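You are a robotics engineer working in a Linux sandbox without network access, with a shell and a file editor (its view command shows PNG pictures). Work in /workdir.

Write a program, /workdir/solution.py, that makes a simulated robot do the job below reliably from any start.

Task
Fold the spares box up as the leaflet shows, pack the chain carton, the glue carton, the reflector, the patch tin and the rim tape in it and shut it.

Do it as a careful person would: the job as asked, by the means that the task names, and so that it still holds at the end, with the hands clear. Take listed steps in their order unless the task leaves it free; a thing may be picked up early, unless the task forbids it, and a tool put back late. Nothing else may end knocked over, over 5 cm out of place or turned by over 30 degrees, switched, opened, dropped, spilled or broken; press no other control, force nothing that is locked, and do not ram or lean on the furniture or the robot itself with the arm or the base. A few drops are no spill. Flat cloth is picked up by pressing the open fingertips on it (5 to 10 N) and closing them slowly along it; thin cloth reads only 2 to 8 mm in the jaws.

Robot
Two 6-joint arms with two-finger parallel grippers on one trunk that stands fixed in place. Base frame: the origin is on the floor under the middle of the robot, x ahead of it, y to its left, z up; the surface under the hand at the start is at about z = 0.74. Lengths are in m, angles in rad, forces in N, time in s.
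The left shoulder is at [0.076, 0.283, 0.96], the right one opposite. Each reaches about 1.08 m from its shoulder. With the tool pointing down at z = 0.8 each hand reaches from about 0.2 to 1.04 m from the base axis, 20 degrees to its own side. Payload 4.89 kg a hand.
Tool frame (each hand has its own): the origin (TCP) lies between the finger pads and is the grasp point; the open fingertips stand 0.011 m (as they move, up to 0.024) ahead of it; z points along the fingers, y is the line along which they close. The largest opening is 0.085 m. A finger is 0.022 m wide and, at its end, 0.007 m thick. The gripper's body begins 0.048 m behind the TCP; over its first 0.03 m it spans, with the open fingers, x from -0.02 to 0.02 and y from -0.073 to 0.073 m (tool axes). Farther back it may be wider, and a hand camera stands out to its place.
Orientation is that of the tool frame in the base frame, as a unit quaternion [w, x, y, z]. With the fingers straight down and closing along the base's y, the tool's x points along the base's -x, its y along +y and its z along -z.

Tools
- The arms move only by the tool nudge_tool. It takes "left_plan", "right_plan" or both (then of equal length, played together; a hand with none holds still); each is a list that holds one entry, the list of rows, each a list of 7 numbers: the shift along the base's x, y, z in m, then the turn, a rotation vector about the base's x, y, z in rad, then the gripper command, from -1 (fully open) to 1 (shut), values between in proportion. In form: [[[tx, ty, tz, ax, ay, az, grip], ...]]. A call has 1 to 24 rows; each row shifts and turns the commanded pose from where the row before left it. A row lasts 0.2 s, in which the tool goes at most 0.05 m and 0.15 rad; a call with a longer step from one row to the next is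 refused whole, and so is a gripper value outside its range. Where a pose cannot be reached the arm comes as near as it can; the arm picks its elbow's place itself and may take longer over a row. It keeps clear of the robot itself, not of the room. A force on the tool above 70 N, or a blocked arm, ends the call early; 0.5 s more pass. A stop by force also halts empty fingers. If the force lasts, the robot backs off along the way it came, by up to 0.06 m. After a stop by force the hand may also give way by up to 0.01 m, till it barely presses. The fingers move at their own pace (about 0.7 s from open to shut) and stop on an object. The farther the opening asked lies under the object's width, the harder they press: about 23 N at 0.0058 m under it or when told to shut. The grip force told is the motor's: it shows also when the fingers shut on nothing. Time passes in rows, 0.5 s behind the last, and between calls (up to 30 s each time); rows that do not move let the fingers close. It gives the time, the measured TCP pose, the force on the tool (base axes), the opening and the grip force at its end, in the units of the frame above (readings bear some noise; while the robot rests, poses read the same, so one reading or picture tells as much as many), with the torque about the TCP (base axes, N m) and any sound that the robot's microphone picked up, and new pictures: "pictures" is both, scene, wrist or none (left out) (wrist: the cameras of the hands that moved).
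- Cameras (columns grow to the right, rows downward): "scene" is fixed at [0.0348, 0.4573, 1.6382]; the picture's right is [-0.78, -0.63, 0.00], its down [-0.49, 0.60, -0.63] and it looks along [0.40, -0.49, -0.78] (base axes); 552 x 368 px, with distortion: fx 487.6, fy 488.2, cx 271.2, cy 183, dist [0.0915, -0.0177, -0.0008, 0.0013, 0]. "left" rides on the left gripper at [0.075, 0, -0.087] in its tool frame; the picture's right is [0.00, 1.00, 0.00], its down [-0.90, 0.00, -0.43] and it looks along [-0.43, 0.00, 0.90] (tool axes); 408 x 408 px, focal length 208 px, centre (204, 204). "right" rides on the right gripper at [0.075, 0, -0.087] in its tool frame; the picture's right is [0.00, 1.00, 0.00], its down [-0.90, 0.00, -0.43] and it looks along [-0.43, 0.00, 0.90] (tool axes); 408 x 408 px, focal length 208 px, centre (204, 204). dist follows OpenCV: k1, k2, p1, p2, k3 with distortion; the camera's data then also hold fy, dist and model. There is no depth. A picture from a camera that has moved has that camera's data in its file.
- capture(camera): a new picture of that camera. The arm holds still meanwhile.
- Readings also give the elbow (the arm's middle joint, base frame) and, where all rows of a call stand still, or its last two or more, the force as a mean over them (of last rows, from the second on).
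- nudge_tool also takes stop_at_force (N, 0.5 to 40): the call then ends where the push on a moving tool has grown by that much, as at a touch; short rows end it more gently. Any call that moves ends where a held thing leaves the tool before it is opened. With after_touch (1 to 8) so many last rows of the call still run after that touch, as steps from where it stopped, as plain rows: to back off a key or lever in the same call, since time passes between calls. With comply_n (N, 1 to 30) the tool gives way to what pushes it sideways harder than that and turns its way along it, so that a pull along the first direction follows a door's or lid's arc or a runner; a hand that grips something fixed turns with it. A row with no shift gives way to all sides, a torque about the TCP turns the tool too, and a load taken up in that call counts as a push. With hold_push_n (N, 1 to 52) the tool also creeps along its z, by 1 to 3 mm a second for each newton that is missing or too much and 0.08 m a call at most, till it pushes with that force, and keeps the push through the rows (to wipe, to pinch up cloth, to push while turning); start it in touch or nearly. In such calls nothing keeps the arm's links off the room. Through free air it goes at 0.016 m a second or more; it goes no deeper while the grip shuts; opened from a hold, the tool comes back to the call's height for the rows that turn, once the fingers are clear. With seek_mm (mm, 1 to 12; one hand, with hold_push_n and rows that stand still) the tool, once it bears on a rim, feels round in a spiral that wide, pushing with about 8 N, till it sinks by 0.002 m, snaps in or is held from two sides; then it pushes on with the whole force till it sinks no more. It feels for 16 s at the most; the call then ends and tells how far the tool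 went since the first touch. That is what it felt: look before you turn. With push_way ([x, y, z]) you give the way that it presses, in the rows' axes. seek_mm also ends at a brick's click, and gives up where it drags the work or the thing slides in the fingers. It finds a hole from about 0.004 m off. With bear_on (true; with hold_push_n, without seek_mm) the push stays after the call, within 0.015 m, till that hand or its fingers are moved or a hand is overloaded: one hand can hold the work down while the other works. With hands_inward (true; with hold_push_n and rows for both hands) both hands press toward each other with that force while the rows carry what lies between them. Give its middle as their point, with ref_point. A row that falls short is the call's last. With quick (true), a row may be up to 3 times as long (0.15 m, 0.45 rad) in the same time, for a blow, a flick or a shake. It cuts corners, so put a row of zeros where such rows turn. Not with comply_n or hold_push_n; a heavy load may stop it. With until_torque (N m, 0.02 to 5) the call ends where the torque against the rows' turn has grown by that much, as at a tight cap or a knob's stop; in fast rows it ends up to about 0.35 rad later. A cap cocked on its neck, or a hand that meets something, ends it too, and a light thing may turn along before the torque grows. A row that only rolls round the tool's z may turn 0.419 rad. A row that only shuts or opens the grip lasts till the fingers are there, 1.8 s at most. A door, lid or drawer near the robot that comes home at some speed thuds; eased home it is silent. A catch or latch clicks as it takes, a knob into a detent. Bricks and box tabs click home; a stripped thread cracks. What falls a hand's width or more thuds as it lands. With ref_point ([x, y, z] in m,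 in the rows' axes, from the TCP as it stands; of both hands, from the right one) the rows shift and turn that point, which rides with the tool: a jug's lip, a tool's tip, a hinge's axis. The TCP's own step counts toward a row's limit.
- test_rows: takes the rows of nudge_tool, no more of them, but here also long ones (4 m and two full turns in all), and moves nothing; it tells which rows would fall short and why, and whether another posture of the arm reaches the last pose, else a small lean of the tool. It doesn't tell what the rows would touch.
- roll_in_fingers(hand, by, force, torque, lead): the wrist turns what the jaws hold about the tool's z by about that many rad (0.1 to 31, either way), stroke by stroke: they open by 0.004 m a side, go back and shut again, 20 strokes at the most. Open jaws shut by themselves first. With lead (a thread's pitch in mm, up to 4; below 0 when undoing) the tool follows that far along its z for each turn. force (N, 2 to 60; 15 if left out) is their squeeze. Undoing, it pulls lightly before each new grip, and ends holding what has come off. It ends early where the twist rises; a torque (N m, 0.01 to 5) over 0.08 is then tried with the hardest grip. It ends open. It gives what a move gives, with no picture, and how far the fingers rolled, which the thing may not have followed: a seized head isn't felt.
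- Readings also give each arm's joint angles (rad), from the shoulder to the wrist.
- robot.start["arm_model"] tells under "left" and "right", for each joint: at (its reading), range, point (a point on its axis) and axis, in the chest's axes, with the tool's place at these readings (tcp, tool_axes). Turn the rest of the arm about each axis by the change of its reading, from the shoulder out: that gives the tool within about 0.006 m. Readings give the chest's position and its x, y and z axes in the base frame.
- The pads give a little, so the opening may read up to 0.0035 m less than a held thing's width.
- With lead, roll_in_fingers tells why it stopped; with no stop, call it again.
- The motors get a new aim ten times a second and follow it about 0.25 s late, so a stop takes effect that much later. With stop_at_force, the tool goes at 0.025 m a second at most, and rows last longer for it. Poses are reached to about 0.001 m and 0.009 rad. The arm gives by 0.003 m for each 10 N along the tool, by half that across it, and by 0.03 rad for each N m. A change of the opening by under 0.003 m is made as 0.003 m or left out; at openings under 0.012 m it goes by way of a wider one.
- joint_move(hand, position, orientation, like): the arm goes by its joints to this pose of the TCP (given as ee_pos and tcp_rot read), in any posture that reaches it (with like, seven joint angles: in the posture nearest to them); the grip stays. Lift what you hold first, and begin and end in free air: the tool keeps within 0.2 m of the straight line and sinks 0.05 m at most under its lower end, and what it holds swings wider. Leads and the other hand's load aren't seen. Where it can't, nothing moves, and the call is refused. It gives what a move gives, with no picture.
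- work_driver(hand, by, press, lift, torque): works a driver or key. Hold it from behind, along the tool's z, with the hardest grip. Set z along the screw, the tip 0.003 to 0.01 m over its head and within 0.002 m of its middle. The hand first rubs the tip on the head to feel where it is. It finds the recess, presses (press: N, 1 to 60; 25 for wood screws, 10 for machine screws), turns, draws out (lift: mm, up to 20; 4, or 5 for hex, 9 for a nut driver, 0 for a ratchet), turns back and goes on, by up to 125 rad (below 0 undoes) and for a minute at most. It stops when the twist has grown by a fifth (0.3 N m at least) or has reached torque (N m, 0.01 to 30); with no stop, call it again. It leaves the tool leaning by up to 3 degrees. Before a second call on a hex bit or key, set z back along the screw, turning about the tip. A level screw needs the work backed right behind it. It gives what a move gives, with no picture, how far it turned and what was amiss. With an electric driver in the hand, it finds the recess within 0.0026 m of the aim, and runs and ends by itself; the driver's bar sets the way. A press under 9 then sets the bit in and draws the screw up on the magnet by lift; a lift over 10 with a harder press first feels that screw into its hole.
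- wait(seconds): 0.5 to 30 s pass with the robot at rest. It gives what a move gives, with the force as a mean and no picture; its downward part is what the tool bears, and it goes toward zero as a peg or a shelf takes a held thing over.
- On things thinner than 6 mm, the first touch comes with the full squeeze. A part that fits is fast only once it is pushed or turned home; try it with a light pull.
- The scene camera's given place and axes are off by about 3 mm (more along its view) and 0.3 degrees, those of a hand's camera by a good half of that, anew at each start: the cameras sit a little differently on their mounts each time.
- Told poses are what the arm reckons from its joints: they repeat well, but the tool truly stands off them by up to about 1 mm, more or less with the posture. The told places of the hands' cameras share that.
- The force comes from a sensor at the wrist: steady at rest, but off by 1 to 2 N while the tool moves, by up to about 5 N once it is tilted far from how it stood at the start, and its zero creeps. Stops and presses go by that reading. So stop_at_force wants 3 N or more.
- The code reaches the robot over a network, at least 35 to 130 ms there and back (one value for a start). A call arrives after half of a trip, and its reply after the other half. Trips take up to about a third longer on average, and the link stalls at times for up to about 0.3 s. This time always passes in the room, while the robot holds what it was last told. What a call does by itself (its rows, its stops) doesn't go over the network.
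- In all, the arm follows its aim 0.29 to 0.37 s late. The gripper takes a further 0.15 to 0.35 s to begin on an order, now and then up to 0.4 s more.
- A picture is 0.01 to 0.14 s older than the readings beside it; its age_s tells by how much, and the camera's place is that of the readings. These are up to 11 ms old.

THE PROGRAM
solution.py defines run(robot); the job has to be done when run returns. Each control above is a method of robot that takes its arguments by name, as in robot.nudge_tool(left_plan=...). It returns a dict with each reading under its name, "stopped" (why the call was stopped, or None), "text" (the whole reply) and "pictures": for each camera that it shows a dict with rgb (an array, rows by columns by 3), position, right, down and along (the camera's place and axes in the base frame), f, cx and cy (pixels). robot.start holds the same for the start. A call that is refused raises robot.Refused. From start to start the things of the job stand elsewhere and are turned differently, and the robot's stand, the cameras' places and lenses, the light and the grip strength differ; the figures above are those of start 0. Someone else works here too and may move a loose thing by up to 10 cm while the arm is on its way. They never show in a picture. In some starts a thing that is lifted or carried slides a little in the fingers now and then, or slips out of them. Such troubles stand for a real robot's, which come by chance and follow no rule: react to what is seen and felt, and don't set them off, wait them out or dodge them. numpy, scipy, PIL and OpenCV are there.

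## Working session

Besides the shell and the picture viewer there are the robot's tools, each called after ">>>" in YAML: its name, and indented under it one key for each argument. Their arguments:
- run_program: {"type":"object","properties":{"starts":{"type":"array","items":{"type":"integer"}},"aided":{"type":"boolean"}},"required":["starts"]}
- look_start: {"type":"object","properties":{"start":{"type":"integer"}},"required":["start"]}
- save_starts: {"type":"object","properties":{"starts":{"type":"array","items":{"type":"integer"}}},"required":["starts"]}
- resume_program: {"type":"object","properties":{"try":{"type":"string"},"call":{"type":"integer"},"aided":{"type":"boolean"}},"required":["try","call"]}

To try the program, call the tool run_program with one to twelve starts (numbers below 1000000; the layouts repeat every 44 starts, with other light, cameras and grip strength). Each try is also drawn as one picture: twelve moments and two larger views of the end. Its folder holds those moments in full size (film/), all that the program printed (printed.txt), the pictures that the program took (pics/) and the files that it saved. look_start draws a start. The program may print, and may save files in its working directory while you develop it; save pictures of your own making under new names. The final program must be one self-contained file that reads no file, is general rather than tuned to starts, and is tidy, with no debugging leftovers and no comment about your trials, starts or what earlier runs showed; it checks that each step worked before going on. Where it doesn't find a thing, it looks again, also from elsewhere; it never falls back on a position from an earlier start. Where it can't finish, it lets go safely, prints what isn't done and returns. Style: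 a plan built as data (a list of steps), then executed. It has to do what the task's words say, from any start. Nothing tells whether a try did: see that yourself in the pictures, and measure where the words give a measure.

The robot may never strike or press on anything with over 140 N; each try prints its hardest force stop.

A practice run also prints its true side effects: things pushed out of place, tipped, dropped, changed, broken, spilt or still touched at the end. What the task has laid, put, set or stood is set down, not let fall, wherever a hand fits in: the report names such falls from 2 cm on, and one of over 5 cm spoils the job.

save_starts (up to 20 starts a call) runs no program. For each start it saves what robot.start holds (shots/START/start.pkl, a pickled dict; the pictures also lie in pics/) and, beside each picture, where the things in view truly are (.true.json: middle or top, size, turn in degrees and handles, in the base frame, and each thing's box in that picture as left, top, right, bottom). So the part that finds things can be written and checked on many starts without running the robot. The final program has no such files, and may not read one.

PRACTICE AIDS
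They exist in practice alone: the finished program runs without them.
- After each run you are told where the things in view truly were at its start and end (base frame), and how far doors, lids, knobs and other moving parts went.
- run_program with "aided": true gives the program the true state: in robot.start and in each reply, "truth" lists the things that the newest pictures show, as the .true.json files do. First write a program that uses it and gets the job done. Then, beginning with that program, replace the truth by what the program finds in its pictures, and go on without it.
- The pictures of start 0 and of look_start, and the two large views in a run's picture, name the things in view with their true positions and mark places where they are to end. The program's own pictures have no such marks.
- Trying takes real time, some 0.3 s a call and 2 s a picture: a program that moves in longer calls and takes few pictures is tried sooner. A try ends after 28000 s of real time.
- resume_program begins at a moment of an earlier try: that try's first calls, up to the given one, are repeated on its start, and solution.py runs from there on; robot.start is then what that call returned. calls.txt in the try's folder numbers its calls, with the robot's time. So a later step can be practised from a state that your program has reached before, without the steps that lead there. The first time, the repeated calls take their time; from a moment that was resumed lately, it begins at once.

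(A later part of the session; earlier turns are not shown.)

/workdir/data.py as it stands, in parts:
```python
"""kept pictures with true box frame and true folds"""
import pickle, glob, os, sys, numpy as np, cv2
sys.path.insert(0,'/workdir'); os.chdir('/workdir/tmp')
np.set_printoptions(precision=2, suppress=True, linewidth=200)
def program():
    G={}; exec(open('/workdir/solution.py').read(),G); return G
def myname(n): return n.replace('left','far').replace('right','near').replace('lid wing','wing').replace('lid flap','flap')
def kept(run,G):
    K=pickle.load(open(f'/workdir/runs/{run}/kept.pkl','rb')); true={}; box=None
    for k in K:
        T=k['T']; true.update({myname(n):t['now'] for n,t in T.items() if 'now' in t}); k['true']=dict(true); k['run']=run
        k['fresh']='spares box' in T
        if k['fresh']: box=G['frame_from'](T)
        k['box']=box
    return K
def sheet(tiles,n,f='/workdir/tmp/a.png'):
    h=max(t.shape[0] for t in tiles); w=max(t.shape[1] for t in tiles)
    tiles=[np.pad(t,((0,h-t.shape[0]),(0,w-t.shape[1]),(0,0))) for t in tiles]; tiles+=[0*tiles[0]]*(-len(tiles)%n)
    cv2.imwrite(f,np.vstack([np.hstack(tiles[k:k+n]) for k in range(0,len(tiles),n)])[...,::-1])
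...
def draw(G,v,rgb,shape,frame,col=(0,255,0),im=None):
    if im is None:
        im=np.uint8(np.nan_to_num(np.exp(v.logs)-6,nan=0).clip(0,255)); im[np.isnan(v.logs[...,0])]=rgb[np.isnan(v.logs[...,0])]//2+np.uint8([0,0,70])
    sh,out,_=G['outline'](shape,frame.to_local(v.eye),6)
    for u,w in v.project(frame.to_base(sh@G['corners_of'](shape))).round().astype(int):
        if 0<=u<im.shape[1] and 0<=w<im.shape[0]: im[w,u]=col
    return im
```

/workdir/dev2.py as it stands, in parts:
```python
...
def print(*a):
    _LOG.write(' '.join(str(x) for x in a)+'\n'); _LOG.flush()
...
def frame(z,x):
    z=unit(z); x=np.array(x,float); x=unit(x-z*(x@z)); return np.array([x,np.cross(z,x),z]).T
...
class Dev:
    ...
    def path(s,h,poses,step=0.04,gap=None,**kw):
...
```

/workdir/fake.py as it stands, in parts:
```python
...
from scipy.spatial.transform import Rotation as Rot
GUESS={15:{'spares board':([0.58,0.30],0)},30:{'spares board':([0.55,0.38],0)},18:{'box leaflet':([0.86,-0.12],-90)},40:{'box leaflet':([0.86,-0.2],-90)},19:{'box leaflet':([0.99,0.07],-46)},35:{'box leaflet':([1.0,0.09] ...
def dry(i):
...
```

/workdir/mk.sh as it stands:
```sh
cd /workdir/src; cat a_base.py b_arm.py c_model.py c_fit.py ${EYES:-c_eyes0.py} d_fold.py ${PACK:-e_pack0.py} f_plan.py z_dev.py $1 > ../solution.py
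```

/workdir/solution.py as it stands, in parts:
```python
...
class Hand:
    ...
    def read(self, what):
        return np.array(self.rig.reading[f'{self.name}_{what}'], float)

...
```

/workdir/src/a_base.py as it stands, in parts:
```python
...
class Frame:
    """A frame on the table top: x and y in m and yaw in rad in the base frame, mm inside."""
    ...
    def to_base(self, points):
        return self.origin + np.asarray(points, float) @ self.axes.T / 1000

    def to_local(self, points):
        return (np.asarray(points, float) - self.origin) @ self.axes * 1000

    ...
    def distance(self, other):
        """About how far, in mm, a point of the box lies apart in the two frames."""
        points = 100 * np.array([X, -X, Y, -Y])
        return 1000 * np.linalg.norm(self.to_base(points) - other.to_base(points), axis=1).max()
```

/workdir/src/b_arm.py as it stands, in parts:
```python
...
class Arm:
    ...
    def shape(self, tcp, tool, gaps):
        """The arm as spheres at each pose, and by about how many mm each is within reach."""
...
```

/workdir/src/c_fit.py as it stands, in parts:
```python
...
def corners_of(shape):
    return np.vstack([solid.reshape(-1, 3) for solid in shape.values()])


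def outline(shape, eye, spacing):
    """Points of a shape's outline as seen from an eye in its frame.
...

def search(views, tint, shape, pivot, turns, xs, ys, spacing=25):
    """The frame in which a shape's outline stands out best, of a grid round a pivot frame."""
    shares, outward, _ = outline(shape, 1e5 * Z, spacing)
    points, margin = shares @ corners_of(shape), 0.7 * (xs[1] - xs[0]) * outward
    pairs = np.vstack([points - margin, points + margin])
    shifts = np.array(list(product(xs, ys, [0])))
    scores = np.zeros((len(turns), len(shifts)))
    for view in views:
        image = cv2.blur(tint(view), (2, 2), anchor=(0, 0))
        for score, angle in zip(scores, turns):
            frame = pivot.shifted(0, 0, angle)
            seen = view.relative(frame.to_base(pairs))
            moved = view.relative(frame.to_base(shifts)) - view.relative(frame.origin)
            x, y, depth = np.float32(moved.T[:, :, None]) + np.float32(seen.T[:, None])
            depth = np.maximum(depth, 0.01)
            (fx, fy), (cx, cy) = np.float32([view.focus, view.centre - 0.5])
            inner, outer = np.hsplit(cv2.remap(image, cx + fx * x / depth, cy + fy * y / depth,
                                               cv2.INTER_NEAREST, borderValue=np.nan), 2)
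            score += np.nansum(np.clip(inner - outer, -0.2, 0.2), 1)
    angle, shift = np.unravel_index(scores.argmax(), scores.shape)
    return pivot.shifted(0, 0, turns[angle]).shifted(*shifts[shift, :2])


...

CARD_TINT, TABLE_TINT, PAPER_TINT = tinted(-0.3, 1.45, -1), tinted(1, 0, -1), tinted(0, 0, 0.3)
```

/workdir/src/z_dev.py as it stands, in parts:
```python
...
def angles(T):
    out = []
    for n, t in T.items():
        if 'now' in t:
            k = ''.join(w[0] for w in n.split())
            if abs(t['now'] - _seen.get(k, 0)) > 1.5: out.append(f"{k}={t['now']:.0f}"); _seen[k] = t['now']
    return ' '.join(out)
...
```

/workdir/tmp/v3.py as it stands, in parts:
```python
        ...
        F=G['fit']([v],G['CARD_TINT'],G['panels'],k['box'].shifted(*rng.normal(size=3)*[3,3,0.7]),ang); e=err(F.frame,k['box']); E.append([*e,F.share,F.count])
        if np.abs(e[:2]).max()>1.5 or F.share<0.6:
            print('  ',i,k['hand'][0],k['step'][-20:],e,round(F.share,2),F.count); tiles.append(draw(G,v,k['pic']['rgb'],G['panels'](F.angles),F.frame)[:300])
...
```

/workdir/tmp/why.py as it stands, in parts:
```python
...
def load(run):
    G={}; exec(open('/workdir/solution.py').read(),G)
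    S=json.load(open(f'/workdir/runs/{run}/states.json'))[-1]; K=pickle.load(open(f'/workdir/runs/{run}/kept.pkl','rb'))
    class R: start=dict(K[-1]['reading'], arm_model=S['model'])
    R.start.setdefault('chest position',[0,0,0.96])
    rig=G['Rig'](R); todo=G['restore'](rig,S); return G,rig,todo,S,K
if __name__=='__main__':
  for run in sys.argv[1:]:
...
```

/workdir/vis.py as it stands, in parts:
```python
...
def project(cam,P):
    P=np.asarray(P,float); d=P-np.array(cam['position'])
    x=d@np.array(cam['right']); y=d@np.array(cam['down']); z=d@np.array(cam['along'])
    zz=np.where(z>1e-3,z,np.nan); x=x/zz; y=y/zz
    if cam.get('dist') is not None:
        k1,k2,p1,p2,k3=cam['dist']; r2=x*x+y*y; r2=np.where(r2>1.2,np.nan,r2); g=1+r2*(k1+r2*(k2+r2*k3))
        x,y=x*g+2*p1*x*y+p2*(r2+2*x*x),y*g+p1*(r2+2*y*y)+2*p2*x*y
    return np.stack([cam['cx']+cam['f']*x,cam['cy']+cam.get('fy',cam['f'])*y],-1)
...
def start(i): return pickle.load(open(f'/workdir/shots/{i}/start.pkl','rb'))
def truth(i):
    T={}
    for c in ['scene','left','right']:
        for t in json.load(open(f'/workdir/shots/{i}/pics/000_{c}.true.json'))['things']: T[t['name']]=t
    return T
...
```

```bash
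cd /workdir && python3 - <<'EOF'
p='src/c_fit.py'
s=open(p).read()
s=s.replace("image = cv2.blur(tint(view), (2, 2), anchor=(0, 0))","image = tint(view)")
s=s.replace("np.float32([view.focus, view.centre - 0.5])","np.float32([view.focus, view.centre])")
open(p,'w').write(s)
EOF
sh mk.sh; sed -i 's/if np.abs(e\[:2\]).max()>1.5 or F.share<0.6:/if np.abs(e[:2]).max()>2.5 or F.share<0.75:/; s/^            print(.  .,i,k/            0 and print("  ",i,k/' tmp/v3.py; sed -i 's/precision=2, suppress=True, linewidth=200)$/&/' data.py; sed -i "s/exec(open('\/workdir\/solution.py').read(),G); return G/exec(open('\/workdir\/solution.py').read(),G); np.set_printoptions(precision=2); return G/" data.py; python3 tmp/v3.py 046_start0 046_start10 046_start19 036_start31
```

```text
046_start0 search [-1.8  -2.03 -0.68] 5.2
 fit [ 0.08 -0.97 -0.19] 0.96 1452 [-1.37 -0.09 -0.37  0.05 -0.08 -0.02] [-0.31  0.98  0.97  0.06 -0.12 -0.13] 0.2
 mean [  0.03  -0.87  -0.13   0.97 339.69] sd [ 0.35  0.56  0.17  0.02 79.02] 35
046_start10 search [ 0.3  -1.96 -0.83] 5.3
 fit [ 1.83  1.8  -0.2 ] 0.97 1477 [ 0.18 -0.29  1.3   0.08  0.03  0.11] [-0.07 -2.67  0.2   0.2  -0.23  0.08] 0.2
 mean [  1.88   1.54  -0.18   0.96 412.11] sd [ 0.62  0.63  0.1   0.02 58.  ] 18
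046_start19 search [-4.91 -7.58 -0.43] 5.3
 fit [ 0.7  -1.57  0.07] 0.95 1439 [-0.55 -0.97  0.83  0.11 -0.04 -0.  ] [-1.24 -1.07  2.47  0.07 -0.05  0.01] 0.2
 mean [  0.73  -1.07   0.02   0.93 339.16] sd [ 1.18  0.84  0.16  0.05 97.42] 32
036_start31 search [ 2.85  0.56 -1.57] 5.6
 fit [ 2.33 -1.54 -0.12] 0.95 1495 [-2.38 -0.84  1.45 -0.03 -0.19  0.18] [-0.08 -0.15  2.34  0.01 -0.28 -0.02] 0.2
 mean [  2.08  -1.12  -0.17   0.95 330.48] sd [  0.79   0.89   0.15   0.03 112.27] 27
```

```bash
cd /workdir && python3 - <<'EOF'
import json
T=json.load(open('/workdir/shots/0/pics/000_scene.true.json'))['things']
for t in T:
    if t['name'] in('box leaflet','spares board','rim tape','patch tin','reflector','glue carton','chain carton'): print({k:v for k,v in t.items() if k not in('box',)})
EOF
cat > tmp/v4.py <<'EOF'
import sys,time; sys.path.insert(0,'/workdir')
from data import *
from vis import start,truth
G=program(); sp=G['span']; Frame=G['Frame']
def one(i):
    S=start(i); T=truth(i)
    class R: start=S
    rig=G['Rig'](R); V=[G['View'](rig,c,S['pictures'][c]) for c in('scene','left','right')]; t=time.time()
    b=G['frame_from']({k.replace('spares box ',''):v for k,v in T.items()})
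    f=G['search'](V,G['CARD_TINT'],G['panels']({}),Frame(0.55,-0.15,np.pi),sp(-54,54,3),sp(-360,360,10),sp(-360,360,10))
    F=G['fit'](V,G['CARD_TINT'],G['panels'],f)
    top={'top':G['prism']([(0,0,0),(0,-1400,0),(300,-1400,0),(300,0,0)],-G['Z'])}
    tb=G['search'](V,G['TABLE_TINT'],top,Frame(*F.frame.place[:2],0),sp(-55,55,1),sp(-450,-60,14),sp(280,950,14),40)
    TB=G['fit'](V,G['TABLE_TINT'],lambda a:top,tb,spacing=12)
    lf={'face':G['prism']([(-210,0,0),(210,0,0),(210,100,266),(-210,100,266)],G['Y'])}
    l=G['search'](V,G['PAPER_TINT'],lf,Frame(*F.frame.place[:2],TB.frame.place[2]-np.pi/2),sp(-30,30,2),sp(-450,450,12),sp(110,520,12))
    LF=G['fit'](V,G['PAPER_TINT'],lambda a:lf,l,spacing=10)
    s=f"{i} box {b.distance(F.frame):.0f} {F.share:.2f} | table {TB.frame.place[:2]} {np.degrees(TB.frame.place[2]):.1f} {TB.share:.2f} {TB.count} box@{TB.frame.to_local(b.origin)[:2].round(0)} | leaf {LF.share:.2f} @{TB.frame.to_local(LF.frame.origin)[:2].round(0)}"
    if 'box leaflet' in T: s+=f" err {LF.frame.to_local(T['box leaflet']['centre'])[:2].round(0)} {(np.degrees(LF.frame.place[2])-T['box leaflet']['yaw']+90)%180-90:.1f}"
    return s,dict(table=TB.frame.place.tolist(),leaflet=LF.frame.place.tolist())
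if __name__=='__main__':
    from multiprocessing import Pool
    with Pool(2) as p: R=p.map(one,range(44))
    for s,_ in R: print(s.replace('. ',' ').replace('.]',']'))
    pickle.dump([r for _,r in R],open('/workdir/tmp/rooms.pkl','wb'))
EOF
OMP_NUM_THREADS=1 python3 tmp/v4.py
```

```text
{'name': 'chain carton', 'centre': [0.583, 0.162, 0.76], 'size': [0.09, 0.046, 0.022], 'yaw': -145.0, 'tilt': 0, 'foot_top_z': [0.749, 0.771]}
{'name': 'glue carton', 'centre': [0.543, 0.22, 0.759], 'size': [0.086, 0.026, 0.02], 'yaw': -152.0, 'tilt': 0, 'foot_top_z': [0.749, 0.769]}
{'name': 'reflector', 'centre': [0.548, 0.298, 0.758], 'size': [0.064, 0.036, 0.018], 'yaw': -143.0, 'tilt': 0, 'foot_top_z': [0.749, 0.767]}
{'name': 'patch tin', 'centre': [0.464, 0.267, 0.758], 'size': [0.052, 0.052, 0.019], 'yaw': -138.0, 'tilt': 0, 'foot_top_z': [0.749, 0.768]}
{'name': 'rim tape', 'centre': [0.496, 0.358, 0.757], 'size': [0.05, 0.05, 0.017], 'yaw': -148.0, 'tilt': 0, 'foot_top_z': [0.749, 0.766]}
{'name': 'box leaflet', 'centre': [0.679, -0.172, 0.873], 'size': [0.42, 0.193, 0.265], 'yaw': -84.0, 'tilt': 0, 'foot_top_z': [0.74, 1.005]}
{'name': 'spares board', 'centre': [0.524, 0.257, 0.744], 'size': [0.16, 0.29, 0.009], 'yaw': -148.0, 'tilt': 0, 'foot_top_z': [0.74, 0.749]}
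0 box 3 0.56 | table [0.21 0.54] 5.4 0.23 712 box@[ 119 -636] | leaf 0.31 @[ 300 -733] err [19 98] -0.4
1 box 7 0.82 | table [0.33 0.36] 1.5 0.30 648 box@[  64 -609] | leaf 0.25 @[ 305 -651] err [-6 93] -0.2
2 box 1 0.86 | table [0.34 0.43] 0.2 0.34 737 box@[ 185 -671] | leaf 0.49 @[ 400 -628] err [23 94] -0.1
3 box 1 0.94 | table [0.37 0.73] -2.2 0.14 759 box@[ 188 -947] | leaf 0.52 @[ 392 -914] err [-1 95] -0.6
4 box 4 0.55 | table [0.73 0.62] -25.0 0.15 794 box@[ 149 -938] | leaf 0.31 @[ 333 -842] err [-1 93] 0.1
5 box 4 0.81 | table [0.27 0.44] 8.2 0.31 541 box@[  47 -604] | leaf 0.48 @[ 299 -656] err [-4 93] 0.2
6 box 4 0.79 | table [0.63 0.72] -22.6 0.18 800 box@[ 122 -935] | leaf 0.39 @[ 334 -896] err [-4 96] -0.3
7 box 4 0.72 | table [0.15 0.45] 6.4 0.27 520 box@[ 141 -585] | leaf 0.33 @[ 387 -667] err [-12  94] 0.4
8 box 2 0.88 | table [0.34 0.67] 3.4 0.17 747 box@[  86 -892] | leaf 0.44 @[ 302 -894] err [-2 95] 0.2
9 box 4 0.91 | table [0.44 0.55] -14.4 0.16 612 box@[ 128 -575] | leaf 0.49 @[ 433 -637] err [-0 93] -0.0
10 box 2 0.91 | table [0.4  0.43] -13.7 0.19 697 box@[ 141 -612] | leaf 0.41 @[ 350 -638] err [-2 94] 0.1
11 box 7 0.65 | table [0.27 0.58] 0.9 0.20 782 box@[  84 -668] | leaf 0.27 @[ 301 -707] err [-2 97] -1.0
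12 box 3 0.88 | table [0.37 0.85] -3.6 0.18 765 box@[ 142 -952] | leaf 0.41 @[ 314 -863] err [-0 94] -0.2
13 box 3 0.63 | table [0.29 0.7 ] 6.3 0.16 898 box@[  51 -869] | leaf 0.29 @[ 307 -991] err [-19  94] -0.8
14 box 4 0.80 | table [0.3  0.23] 2.0 0.27 569 box@[ 137 -410] | leaf 0.41 @[ 311 -438] err [-2 95] -0.4
15 box 2 0.91 | table [0.33 0.46] 0.8 0.21 719 box@[ 149 -549] | leaf 0.47 @[ 331 -638] err [-1 97] 0.0
16 box 2 0.89 | table [0.25 0.6 ] -0.0 0.35 612 box@[ 189 -781] | leaf 0.57 @[ 393 -762] err [ 4 95] 0.6
17 box 3 0.53 | table [0.3  0.51] 4.8 0.18 728 box@[ 140 -792] | leaf 0.36 @[ 386 -797] err [-2 97] 4.1
18 box 3 0.84 | table [0.53 0.44] -12.6 0.21 687 box@[ 139 -523] | leaf 0.52 @[ 359 -573]
19 box 6 0.88 | table [0.35 0.32] 26.8 0.19 778 box@[ 144 -702] | leaf 0.48 @[ 360 -511]
20 box 4 0.73 | table [0.23 0.63] 9.9 0.29 874 box@[  64 -869] | leaf 0.37 @[ 301 -962] err [ 1 96] -0.5
21 box 3 0.89 | table [0.81 0.57] -37.2 0.19 772 box@[ 103 -821] | leaf 0.22 @[ 409 -886] err [-206 -111] -67.7
22 box 1 0.86 | table [0.38 0.57] -7.3 0.36 698 box@[ 125 -664] | leaf 0.55 @[ 300 -539] err [ 1 95] -0.3
23 box 3 0.63 | table [0.59 0.31] -24.0 0.19 657 box@[ 146 -521] | leaf 0.37 @[ 335 -432] err [ 1 93] -0.6
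24 box 5 0.81 | table [0.36 0.18] 4.2 0.19 796 box@[  99 -431] | leaf 0.35 @[ 303 -397] err [ 0 93] -1.0
25 box 2 0.88 | table [0.88 0.6 ] -51.7 0.33 594 box@[ 360 -885] | leaf 0.19 @[ 580 -822] err [-205 -121] -76.5
26 box 2 0.88 | table [0.24 0.27] 11.0 0.20 635 box@[ 139 -438] | leaf 0.62 @[ 318 -452] err [ 2 96] -0.4
27 box 4 0.74 | table [0.42 0.36] -16.4 0.17 612 box@[ 148 -614] | leaf 0.36 @[ 342 -546] err [-1 95] -0.2
28 box 2 0.62 | table [0.22 0.84] 4.8 0.18 635 box@[ 107 -899] | leaf 0.35 @[ 299 -944] err [-1 95] -0.2
29 box 2 0.90 | table [0.32 0.41] 0.3 0.32 796 box@[  83 -610] | leaf 0.57 @[ 300 -630] err [ 2 95] 0.1
30 box 4 0.84 | table [0.58 0.8 ] -18.0 0.17 825 box@[ 124 -796] | leaf 0.37 @[ 346 -803] err [-0 95] 0.2
31 box 5 0.84 | table [0.39 0.28] 5.1 0.24 700 box@[  81 -375] | leaf 0.51 @[ 300 -477] err [-6 99] -0.5
32 box 2 0.75 | table [0.24 0.56] 0.1 0.39 670 box@[ 154 -708] | leaf 0.24 @[ 382 -682] err [-0 85] 0.9
33 box 1 0.85 | table [0.21 0.67] 10.1 0.26 799 box@[  74 -954] | leaf 0.40 @[  300 -1077] err [-2 97] -0.7
34 box 2 0.94 | table [0.19 0.72] 5.5 0.30 650 box@[  67 -947] | leaf 0.54 @[ 300 -954] err [-12  98] 0.5
35 box 1 0.93 | table [0.23 0.11] 44.9 0.38 597 box@[ 153 -554] | leaf 0.53 @[ 391 -656]
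36 box 3 0.81 | table [0.49 0.32] -15.9 0.29 607 box@[ 136 -393] | leaf 0.36 @[ 337 -420] err [-29  92] 0.1
37 box 11 0.86 | table [0.19 0.42] -0.2 0.25 512 box@[ 143 -643] | leaf 0.40 @[ 410 -523] err [ 0 96] -1.1
38 box 4 0.86 | table [0.2  0.26] 13.2 0.29 618 box@[  60 -401] | leaf 0.43 @[ 300 -407] err [-5 95] 0.3
39 box 3 0.70 | table [0.39 0.46] 1.9 0.32 635 box@[ 108 -575] | leaf 0.43 @[ 300 -652] err [-0 94] -0.2
40 box 4 0.95 | table [0.9  0.49] -45.2 0.17 671 box@[ 288 -752] | leaf 0.29 @[ 494 -818]
41 box 4 0.84 | table [0.29 0.35] 9.9 0.32 718 box@[ 111 -647] | leaf 0.48 @[ 300 -700] err [-2 95] -0.0
42 box 4 0.57 | table [0.25 0.33] 8.1 0.22 573 box@[ 124 -539] | leaf 0.25 @[ 301 -686] err [-13  97] 0.1
43 box 5 0.81 | table [0.24 0.45] 0.1 0.29 662 box@[ 185 -556] | leaf 0.46 @[ 410 -577] err [ 2 95] -0.1
```

```bash
cd /workdir && sed -i 's/tinted(1, 0, -1)/tinted(1.3, -1.1, -0.2)/' src/c_fit.py && sh mk.sh && python3 - <<'EOF'
p='/workdir/tmp/v4.py'
s=open(p).read()
s=s.replace("(300,-1400,0),(300,0,0)","(700,-1400,0),(700,0,0)")
s=s.replace("""    f=G['search'](V,G['CARD_TINT'],G['panels']({}),Frame(0.55,-0.15,np.pi),sp(-54,54,3),sp(-360,360,10),sp(-360,360,10))
""","    f=b\n")
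s=s.replace("""    s=f"{i} box {b.distance(F.frame):.0f} {F.share:.2f} | table""","""    s=f"{i} T""").replace(" | leaf {LF.share:.2f}"," L {LF.share:.2f}")
s=s.replace("    return s,dict(","""    ims=[draw(G,v,S['pictures'][v.camera]['rgb'],lf,LF.frame,(255,0,255),draw(G,v,S['pictures'][v.camera]['rgb'],top,TB.frame)) for v in V[:2]]
    cv2.imwrite(f'/workdir/tmp/t{i}.png',np.hstack([im[:368] for im in ims])[...,::-1])
    return s,dict(""")
open(p,'w').write(s)
EOF
OMP_NUM_THREADS=1 python3 tmp/v4.py; python3 - <<'EOF'
import cv2,numpy as np
T=[cv2.imread(f'/workdir/tmp/t{i}.png') for i in (2,19,27,35)]
cv2.imwrite('/workdir/tmp/a.png',np.vstack([np.hstack(T[:2]),np.hstack(T[2:])]))
EOF
```

```text
0 T [0.2  0.47] 0.1 0.53 427 box@[ 192 -549] L 0.31 @[ 381 -630] err [18 98] -0.5
1 T [0.35 0.36] -0.2 0.34 429 box@[  64 -611] L 0.25 @[ 305 -646] err [-5 93] -0.2
2 T [0.45 0.55] 0.1 0.26 849 box@[  83 -784] L 0.46 @[ 297 -737] err [27 95] 0.2
3 T [0.47 0.43] -1.9 0.29 592 box@[  70 -649] L 0.52 @[ 275 -617] err [-1 95] -0.6
4 T [0.38 0.32] -0.2 0.40 424 box@[  85 -607] L 0.29 @[ 293 -598] err [-3 92] -0.4
5 T [-0.13  0.39] 8.2 0.39 412 box@[ 447 -610] L 0.47 @[ 699 -663] err [-4 93] 0.2
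6 T [0.78 0.57] -52.3 0.25 551 box@[ 358 -785] L 0.22 @[ 671 -816] err [-255 -105] -61.2
7 T [0.19 0.47] 0.2 0.35 434 box@[ 169 -586] L 0.32 @[ 422 -641] err [-12  94] 0.4
8 T [0.29 0.41] 0.1 0.45 567 box@[ 192 -629] L 0.45 @[ 408 -618] err [-0 95] 0.2
9 T [-0    0.74] 0.4 0.40 543 box@[ 421 -785] L 0.43 @[ 701 -923] err [-0 93] 0.0
10 T [0.19 0.18] 0.1 0.26 609 box@[ 203 -378] L 0.41 @[ 399 -453] err [-2 94] 0.1
11 T [0.27 0.51] 0.4 0.27 593 box@[  81 -596] L 0.26 @[ 299 -634] err [-2 96] -1.1
12 T [0.39 0.54] -3.1 0.18 579 box@[ 100 -647] L 0.42 @[ 273 -560] err [-0 94] -0.2
13 T [-0.09  0.67] 5.4 0.24 556 box@[ 448 -876] L 0.38 @[ 707 -972] err [ 3 94] -0.8
14 T [0.84 0.56] -54.4 0.15 533 box@[ 375 -745] L 0.27 @[ 597 -752] err [-198 -114] -76.8
15 T [0.39 0.46] 0.2 0.29 588 box@[  97 -550] L 0.47 @[ 279 -637] err [-1 97] 0.0
16 T [0.25 0.26] 0.1 0.36 550 box@[ 188 -437] L 0.57 @[ 392 -418] err [ 4 95] 0.6
17 T [0.42 0.37] 0.2 0.36 483 box@[  86 -634] L 0.35 @[ 331 -618] err [-2 97] 3.8
18 T [0.77 0.66] -36.1 0.16 504 box@[ 275 -742] L 0.52 @[ 497 -701]
19 T [0.23 0.11] 44.9 0.38 497 box@[ 150 -644] L 0.47 @[ 414 -534]
20 T [0.29 0.37] 0.0 0.45 533 box@[ 152 -580] L 0.40 @[ 403 -635] err [-3 95] -0.0
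21 T [0.34 0.41] 0.7 0.28 599 box@[  55 -560] L 0.47 @[ 315 -618] err [ 1 93] 0.1
22 T [0.3  0.64] -0.3 0.33 545 box@[ 126 -745] L 0.55 @[ 314 -641] err [ 2 95] -0.3
23 T [0.09 0.21] 2.0 0.19 444 box@[ 402 -450] L 0.38 @[ 610 -452] err [ 1 93] -0.6
24 T [0.29 0.42] 0.5 0.51 441 box@[ 195 -655] L 0.36 @[ 396 -607] err [ 0 93] -0.9
25 T [0.23 0.54] 0.4 0.29 588 box@[ 180 -775] L 0.38 @[ 426 -739] err [-4 92] -0.9
26 T [-0.06  0.47] 6.4 0.19 449 box@[ 442 -659] L 0.62 @[ 622 -659] err [ 2 96] -0.4
27 T [0.28 0.32] -0.3 0.40 381 box@[ 110 -585] L 0.36 @[ 316 -573] err [-1 95] -0.2
28 T [0.31 0.52] -0.3 0.58 440 box@[  98 -571] L 0.35 @[ 294 -598] err [-1 95] -0.2
29 T [0.23 0.41] 0.2 0.42 415 box@[ 165 -610] L 0.56 @[ 382 -630] err [ 2 95] 0.0
30 T [0.01 0.92] 2.6 0.22 559 box@[ 401 -935] L 0.41 @[  606 -1020] err [-1 95] 0.2
31 T [0.38 0.29] 4.5 0.14 594 box@[  89 -377] L 0.51 @[ 310 -477] err [-6 99] -0.6
32 T [0.24 0.47] 0.1 0.50 563 box@[ 154 -619] L 0.23 @[ 382 -593] err [-0 85] 0.9
33 T [0.81 0.43] -34.4 0.19 537 box@[  90 -775] L 0.09 @[ 170 -507] err [234 127] -12.5
34 T [0.3  0.42] -0.6 0.40 430 box@[  56 -637] L 0.54 @[ 288 -619] err [-12  98] 0.5
35 T [0.23 0.11] 45.0 0.43 618 box@[ 153 -554] L 0.53 @[ 390 -656]
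36 T [0.3  0.47] -0.1 0.51 559 box@[ 220 -564] L 0.45 @[ 407 -616] err [ 1 92] 0.1
37 T [0.18 0.42] 0.1 0.39 445 box@[ 141 -643] L 0.39 @[ 408 -524] err [ 1 97] -1.0
38 T [0.3  0.52] -0.0 0.33 555 box@[  58 -631] L 0.43 @[ 293 -581] err [-4 95] 0.3
39 T [-0.02  0.32] 10.5 0.19 405 box@[ 443 -515] L 0.42 @[ 621 -619] err [ 0 94] -0.2
40 T [0.35 0.37] 0.3 0.39 489 box@[ 217 -614] L 0.58 @[ 401 -637]
41 T [0.29 0.36] 0.0 0.48 420 box@[ 215 -634] L 0.48 @[ 411 -654] err [-2 95] -0.0
42 T [0.24 0.36] 0.2 0.39 605 box@[ 208 -547] L 0.25 @[ 404 -669] err [-13  97] 0.2
43 T [0.24 0.45] 0.1 0.42 384 box@[ 185 -556] L 0.46 @[ 410 -577] err [ 3 95] -0.1
```

View /workdir/tmp/a.png

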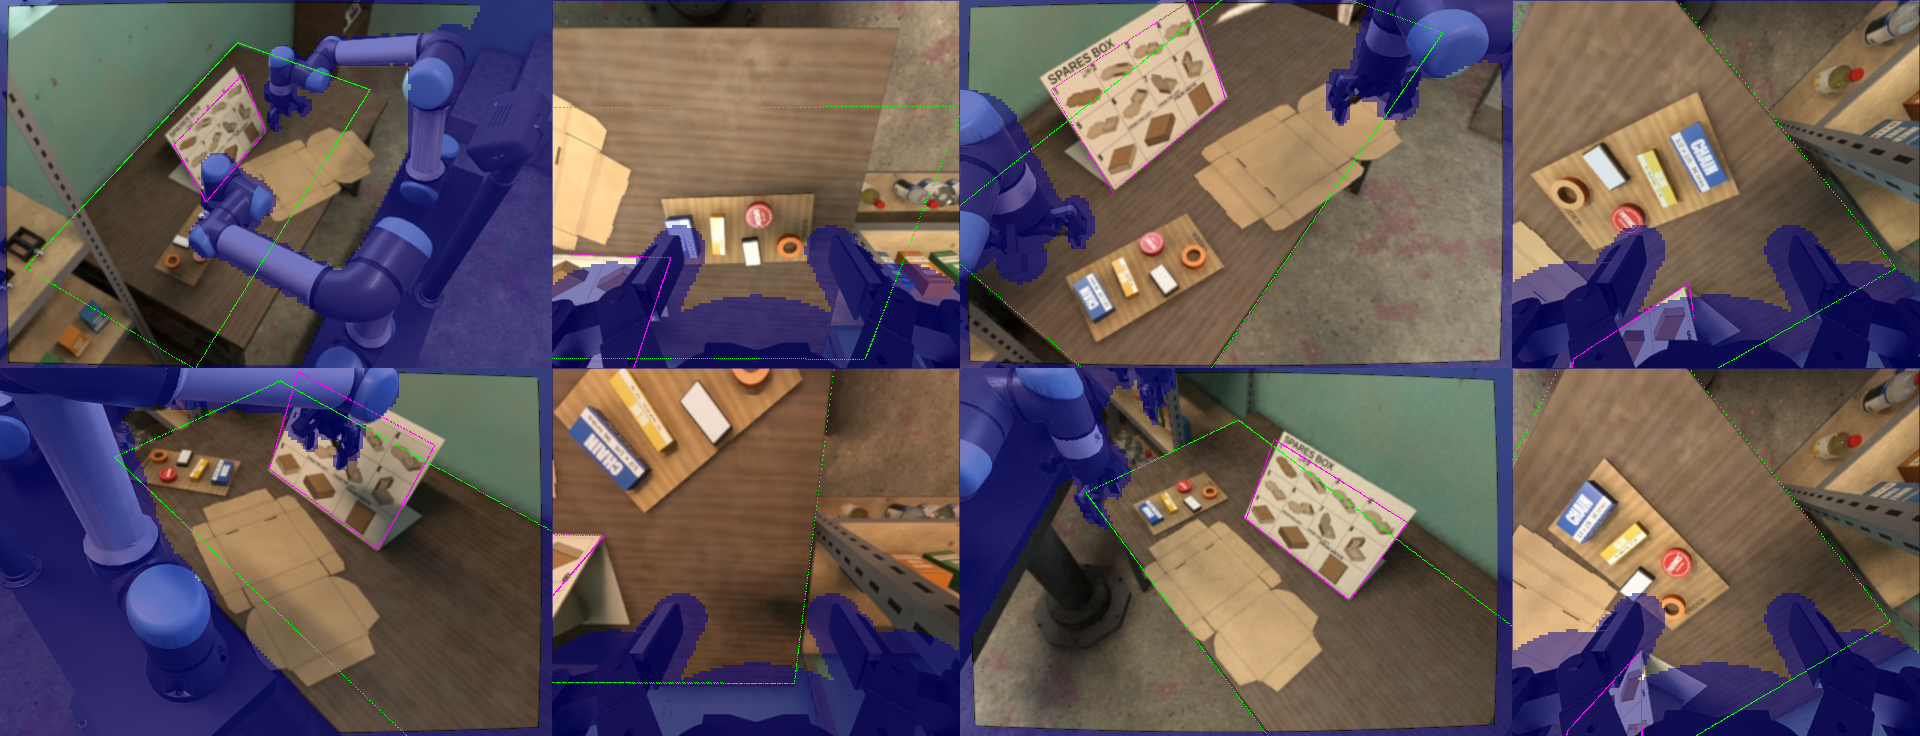

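```bash
cd /workdir && cat > tmp/v5.py <<'EOF'
import sys,time; sys.path.insert(0,'/workdir')
from data import *
from vis import start,truth
G=program(); sp=G['span']; Frame=G['Frame']; rooms=pickle.load(open('rooms.pkl','rb'))
for i in (0,8,16,19,20,24,25,29,32,35,36,37,41,43):
    S=start(i)
    class R: start=S
    rig=G['Rig'](R); V=[G['View'](rig,c,S['pictures'][c]) for c in('scene','left','right')]
    top=lambda a:{'top':G['prism']([(0,0,0),(0,-1400-10*a['l'],0),(760+10*a['d'],-1400-10*a['l'],0),(760+10*a['d'],0,0)],-G['Z'])}
    TB=G['fit'](V,G['TABLE_TINT'],top,Frame(*rooms[i]['table']),dict(l=0,d=0),spacing=12,reaches=(16,12,8,5,3,2))
    lf=lambda a:{'face':G['prism']([(-210,0,0),(210,0,0),(210,96+5*a['v'],281+5*a['z']),(-210,96+5*a['v'],281+5*a['z'])],G['Y'])}
    LF=G['fit'](V,G['PAPER_TINT'],lf,Frame(*rooms[i]['leaflet']),dict(v=0,z=0),spacing=10,reaches=(12,8,5,3,2))
    print(i,round(TB.share,2),round(1400+10*TB.angles['l']),round(760+10*TB.angles['d']),'|',round(LF.share,2),round(96+5*LF.angles['v']),round(281+5*LF.angles['z']))
EOF
python3 tmp/v5.py
```

```text
0 0.69 1429 819 | 0.65 141 251
8 0.8 1400 797 | 0.91 145 265
16 0.41 1448 798 | 0.82 139 264
19 0.43 1394 752 | 0.84 134 244
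20 0.62 1400 800 | 0.61 140 273
24 0.54 1424 754 | 0.52 137 246
25 0.47 1390 817 | 0.87 150 272
29 0.54 1434 803 | 0.9 130 248
32 0.73 1311 805 | 0.8 156 269
35 0.59 1400 805 | 0.92 138 277
36 0.64 1400 799 | 0.89 152 263
37 0.62 1369 824 | 0.58 145 232
41 0.65 1400 803 | 0.82 144 272
43 0.46 1392 764 | 0.74 143 249
```

```bash
cd /workdir && sed -i "s/(700,-1400,0),(700,0,0)/(800,-1400,0),(800,0,0)/; s/(210,100,266),(-210,100,266)/(210,141,265),(-210,141,265)/" tmp/v4.py && OMP_NUM_THREADS=1 python3 tmp/v4.py | awk '{printf "%s;\n",$0}' | cut -c1-95; cat > tmp/v6.py <<'EOF'
import sys,time; sys.path.insert(0,'/workdir')
from data import *
from vis import start,truth
G=program(); Frame=G['Frame']; rooms=pickle.load(open('rooms.pkl','rb')); tiles=[]
for i,c in ((2,'scene'),(35,'scene'),(19,'left'),(27,'left'),(7,'left'),(32,'left')):
    S=start(i)
    class R: start=S
    rig=G['Rig'](R); v=G['View'](rig,c,S['pictures'][c]); f=Frame(*rooms[i]['table']); im=S['pictures'][c]['rgb'].copy()
    from vis import project
    for (x,y),col in (((350,20),(255,0,0)),((400,20),(0,255,0)),((350,70),(0,255,255))):
        for u,w in np.nan_to_num(project(S['pictures'][c],f.to_base([(x,y,z) for z in range(-300,900,6)])),nan=-5).astype(int):
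            if 0<=u<im.shape[1] and 0<=w<im.shape[0]: im[w,u]=col
    tiles.append(cv2.resize(im[:368,:408] if c=='scene' else im[:368],None,fx=1.2,fy=1.2))
sheet(tiles,3)
EOF
python3 tmp/v6.py
```

```text
0 T [0.2  0.47] 0.1 0.64 367 box@[ 192 -549] L 0.58 @[ 382 -643] err [ 4 98] -0.7;
1 T [0.24 0.36] 0.2 0.66 406 box@[ 168 -610] L 0.68 @[ 411 -645] err [-5 91] -0.7;
2 T [0.34 0.55] 0.3 0.57 756 box@[ 184 -784] L 0.63 @[ 403 -754] err [10 90] -1.1;
3 T [0.35 0.42] -0.3 0.50 494 box@[ 179 -642] L 0.65 @[ 383 -617] err [-2 96] -0.7;
4 T [0.28 0.32] -0.1 0.71 419 box@[ 184 -607] L 0.74 @[ 389 -596] err [-0 95] 0.2;
5 T [0.23 0.47] 0.0 0.46 335 box@[ 165 -620] L 0.73 @[ 420 -633] err [-0 95] 0.5;
6 T [0.19 0.41] 0.1 0.57 410 box@[ 192 -606] L 0.58 @[ 402 -648] err [ 0 96] -0.8;
7 T [0.19 0.47] -0.3 0.50 383 box@[ 167 -591] L 0.73 @[ 420 -632] err [-0 93] 0.9;
8 T [0.29 0.41] 0.1 0.78 434 box@[ 192 -629] L 0.92 @[ 408 -617] err [ 0 96] 0.5;
9 T [0.3  0.47] 0.2 0.38 431 box@[ 127 -512] L 0.61 @[ 404 -646] err [ 2 97] -0.2;
10 T [0.19 0.18] 0.1 0.32 573 box@[ 202 -378] L 0.75 @[ 398 -452] err [-0 95] 0.6;
11 T [0.19 0.51] 0.0 0.49 465 box@[ 173 -596] L 0.53 @[ 388 -631] err [ 0 99] -0.4;
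12 T [0.24 0.52] 0.2 0.67 451 box@[ 215 -629] L 0.59 @[ 391 -550] err [ 1 95] -0.7;
13 T [0.29 0.42] -0.2 0.44 457 box@[ 148 -572] L 0.73 @[ 414 -646] err [-0 95] -0.4;
14 T [0.62 0.63] -26.7 0.18 503 box@[ 212 -796] L 0.67 @[ 374 -734] err [ 2 96] -0.6;
15 T [0.28 0.46] 0.4 0.59 477 box@[ 200 -549] L 0.67 @[ 381 -636] err [-1 98] 0.1;
16 T [0.25 0.26] 0.1 0.41 501 box@[ 188 -437] L 0.81 @[ 391 -420] err [ 2 97] 1.0;
17 T [0.32 0.37] 0.2 0.60 484 box@[ 186 -634] L 0.63 @[ 426 -611] err [  1 101] 1.1;
18 T [0.34 0.42] 0.2 0.47 410 box@[ 212 -518] L 0.51 @[ 415 -614];
19 T [0.23 0.11] 44.9 0.44 479 box@[ 150 -644] L 0.83 @[ 414 -539];
20 T [0.29 0.37] 0.0 0.61 525 box@[ 152 -580] L 0.51 @[ 405 -633] err [-3 93] -0.9;
21 T [0.24 0.41] 0.2 0.69 495 box@[ 156 -564] L 0.80 @[ 415 -620] err [ 1 95] 0.3;
22 T [0.2  0.64] -0.3 0.58 321 box@[ 226 -744] L 0.69 @[ 414 -642] err [-0 96] -0.2;
23 T [0.32 0.54] 0.6 0.41 361 box@[ 177 -767] L 0.51 @[ 381 -763] err [ 2 97] -1.0;
24 T [0.29 0.42] 0.4 0.56 459 box@[ 195 -655] L 0.52 @[ 393 -608] err [ 0 96] -0.1;
25 T [0.23 0.54] 0.2 0.28 579 box@[ 176 -776] L 0.72 @[ 418 -735] err [ 1 96] -0.2;
26 T [0.24 0.51] 0.1 0.61 338 box@[ 216 -651] L 0.72 @[ 393 -634] err [-0 97] -0.2;
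27 T [0.33 0.32] -0.6 0.33 400 box@[  64 -586] L 0.71 @[ 266 -572] err [-1 98] -0.5;
28 T [0.21 0.52] -0.3 0.60 421 box@[ 198 -571] L 0.53 @[ 393 -596] err [ 1 95] -0.6;
29 T [0.24 0.41] 0.1 0.48 413 box@[ 164 -610] L 0.82 @[ 380 -631] err [ 1 96] 0.2;
30 T [0.29 0.52] 0.2 0.53 462 box@[ 169 -510] L 0.65 @[ 380 -594] err [-7 92] 0.7;
31 T [0.33 0.47] 0.1 0.65 342 box@[ 167 -552] L 0.75 @[ 394 -628] err [ 2 98] -0.3;
32 T [0.24 0.47] 0.1 0.63 518 box@[ 154 -619] L 0.65 @[ 371 -590] err [-0 96] 0.2;
33 T [0.29 0.31] 0.1 0.56 434 box@[ 159 -574] L 0.86 @[ 403 -654] err [-1 97] -0.6;
34 T [0.2  0.42] -0.5 0.64 422 box@[ 156 -636] L 0.86 @[ 388 -609] err [-2 98] 0.6;
35 T [0.23 0.11] 45.0 0.56 635 box@[ 152 -554] L 0.78 @[ 389 -653];
36 T [0.3  0.47] -0.1 0.64 512 box@[ 221 -564] L 0.61 @[ 411 -625] err [-6 88] 1.5;
37 T [0.18 0.4 ] 1.9 0.41 427 box@[ 128 -631] L 0.46 @[ 400 -523] err [-1 95] -1.3;
38 T [0.2  0.52] -0.1 0.46 398 box@[ 158 -632] L 0.79 @[ 391 -580] err [-2 96] 0.6;
39 T [0.38 0.46] 2.0 0.28 352 box@[ 110 -572] L 0.56 @[ 301 -647] err [ 1 94] -0.8;
40 T [0.35 0.37] 0.2 0.44 486 box@[ 217 -614] L 0.87 @[ 399 -636];
41 T [0.29 0.36] 0.0 0.63 382 box@[ 215 -634] L 0.71 @[ 410 -654] err [-1 96] 0.2;
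42 T [0.24 0.37] 0.1 0.51 512 box@[ 208 -547] L 0.56 @[ 403 -658] err [-2 97] 0.3;
43 T [0.24 0.45] 0.1 0.40 402 box@[ 185 -556] L 0.70 @[ 409 -579] err [ 0 95] -0.4;
```

View /workdir/tmp/a.png

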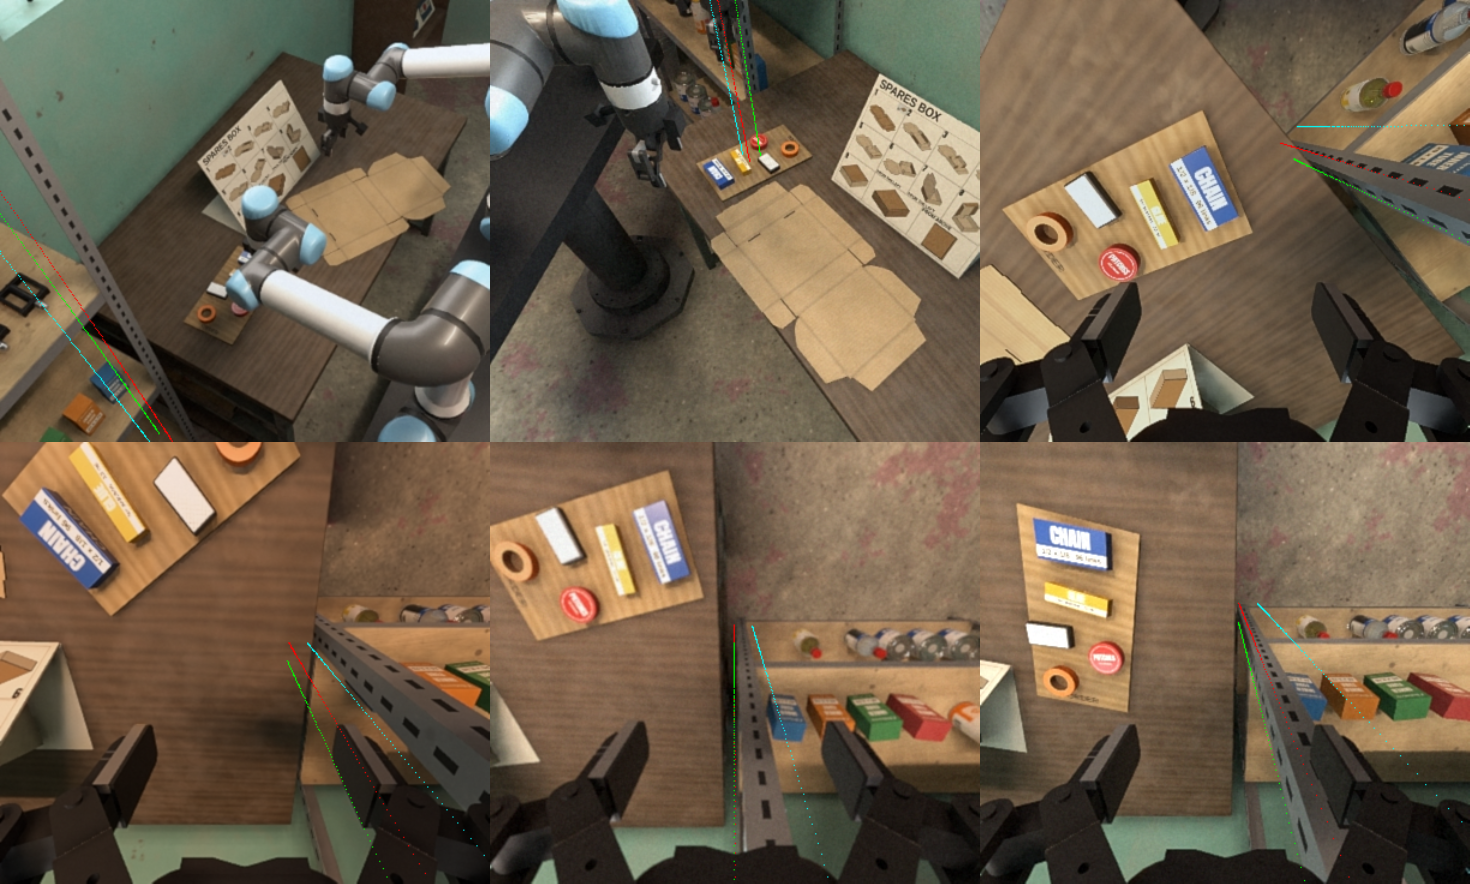

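```bash
cd /workdir && python3 - <<'EOF'
p='src/c_fit.py'
s=open(p).read()
s=s.replace('''def search(views, tint, shape, pivot, turns, xs, ys, spacing=25):
    """The frame in which a shape's outline stands out best, of a grid round a pivot frame."""
    shares, outward, _ = outline(shape, 1e5 * Z, spacing)
    points, margin = shares @ corners_of(shape), 0.7 * (xs[1] - xs[0]) * outward
''','''def search(views, tint, shape, pivot, turns, xs, ys, spacing=25, bands=(0.7,)):
    """The frame in which a shape's outline stands out best, of a grid round a pivot frame.

    The inside is compared with the outside at bands, given in grid steps from the outline.
    """
    shares, outward, _ = outline(shape, 1e5 * Z, spacing)
    points = shares @ corners_of(shape)
    margin = np.resize(bands, (len(points), 1)) * (xs[1] - xs[0]) * outward
''')
open(p,'w').write(s)
p='tmp/v4.py'
s=open(p).read()
s=s.replace("sp(-55,55,1),sp(-450,-60,14),sp(280,950,14),40)","sp(-55,55,1),sp(-310,-90,12),sp(350,850,12),18,(0.7,2.5,5))")
s=s.replace('s=f"{i} T {TB.frame.place[:2]} {np.degrees(TB.frame.place[2]):.1f} {TB.share:.2f} {TB.count} box@{TB.frame.to_local(b.origin)[:2].round(0)} L {LF.share:.2f} @{TB.frame.to_local(LF.frame.origin)[:2].round(0)}"','s=f"{i} {np.degrees(TB.frame.place[2]):.0f} {TB.share:.2f} {TB.frame.to_local(b.origin)[:2].round(0)} {TB.frame.to_local(LF.frame.origin)[:2].round(0)}"')
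s=s.replace("if 'box leaflet' in T:","if 0:").replace("print(s.replace('. ',' ').replace('.]',']'))","print(s.replace('. ',' ').replace('.]',']'),end='; ')")
open(p,'w').write(s)
EOF
sh mk.sh; time OMP_NUM_THREADS=1 python3 tmp/v4.py
```

```text
0 0 0.55 [ 192 -521] [ 382 -614]; 1 0 0.66 [ 168 -610] [ 411 -645]; 2 0 0.57 [ 184 -784] [ 403 -753]; 3 -2 0.36 [ 170 -649] [ 373 -618]; 4 -0 0.71 [ 184 -607] [ 389 -596]; 5 0 0.34 [ 315 -620] [ 571 -633]; 6 -8 0.15 [ 163 -645] [ 377 -656]; 7 0 0.23 [ 125 -586] [ 377 -631]; 8 0 0.78 [ 192 -629] [ 408 -618]; 9 2 0.28 [ 152 -509] [ 424 -652]; 10 -3 0.20 [ 186 -388] [ 386 -452]; 11 0 0.50 [ 173 -596] [ 388 -631]; 12 0 0.67 [ 215 -629] [ 391 -550]; 13 -0 0.44 [ 148 -572] [ 414 -646]; 14 -0 0.40 [ 218 -592] [ 391 -609]; 15 0 0.58 [ 200 -549] [ 381 -636]; 16 0 0.42 [ 188 -437] [ 391 -420]; 17 0 0.60 [ 186 -634] [ 426 -611]; 18 -17 0.14 [ 163 -655] [ 386 -689]; 19 45 0.43 [ 150 -654] [ 414 -550]; 20 0 0.61 [ 152 -580] [ 405 -633]; 21 0 0.69 [ 156 -564] [ 415 -620]; 22 -7 0.25 [ 169 -785] [ 342 -661]; 23 1 0.33 [ 177 -444] [ 381 -440]; 24 0 0.37 [ 195 -598] [ 393 -551]; 25 0 0.29 [ 160 -776] [ 402 -735]; 26 0 0.61 [ 216 -651] [ 393 -634]; 27 -13 0.13 [ 144 -593] [ 338 -535]; 28 -0 0.60 [ 198 -571] [ 393 -596]; 29 0 0.48 [ 164 -610] [ 380 -631]; 30 0 0.54 [ 169 -510] [ 380 -594]; 31 0 0.39 [ 167 -346] [ 394 -421]; 32 0 0.63 [ 154 -619] [ 371 -590]; 33 0 0.56 [ 159 -574] [ 403 -654]; 34 -0 0.64 [ 156 -636] [ 388 -608]; 35 45 0.56 [ 152 -554] [ 389 -653]; 36 -0 0.60 [ 221 -546] [ 411 -607]; 37 0 0.43 [ 118 -643] [ 386 -526]; 38 -8 0.15 [ 134 -657] [ 358 -573]; 39 -24 0.15 [ 166 -357] [ 370 -340]; 40 0 0.44 [ 217 -614] [ 399 -636]; 41 0 0.63 [ 215 -634] [ 410 -654]; 42 0 0.51 [ 208 -547] [ 403 -658]; 43 0 0.40 [ 185 -556] [ 409 -579]; 
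real	2m32.537s
user	4m38.838s
sys	0m0.925s
```

```bash
cd /workdir && cat > tmp/v7.py <<'EOF'
import sys,time; sys.path.insert(0,'/workdir')
from data import *
from vis import start,truth
G=program(); tiles=[]
for i in (2,6,10,27):
    S=start(i)
    class R: start=S
    rig=G['Rig'](R)
    for c in ('scene','left','right'):
        v=G['View'](rig,c,S['pictures'][c]); m=G['TABLE_TINT'](v); g=np.repeat(np.uint8(np.nan_to_num(np.clip(128+(m-np.nanmedian(m))*400,0,255)))[...,None],3,-1)
        for im in (S['pictures'][c]['rgb'],g): tiles.append(cv2.resize(im,(270,220),interpolation=cv2.INTER_AREA))
sheet(tiles,6)
EOF
python3 tmp/v7.py
```

```text
(no output)
```

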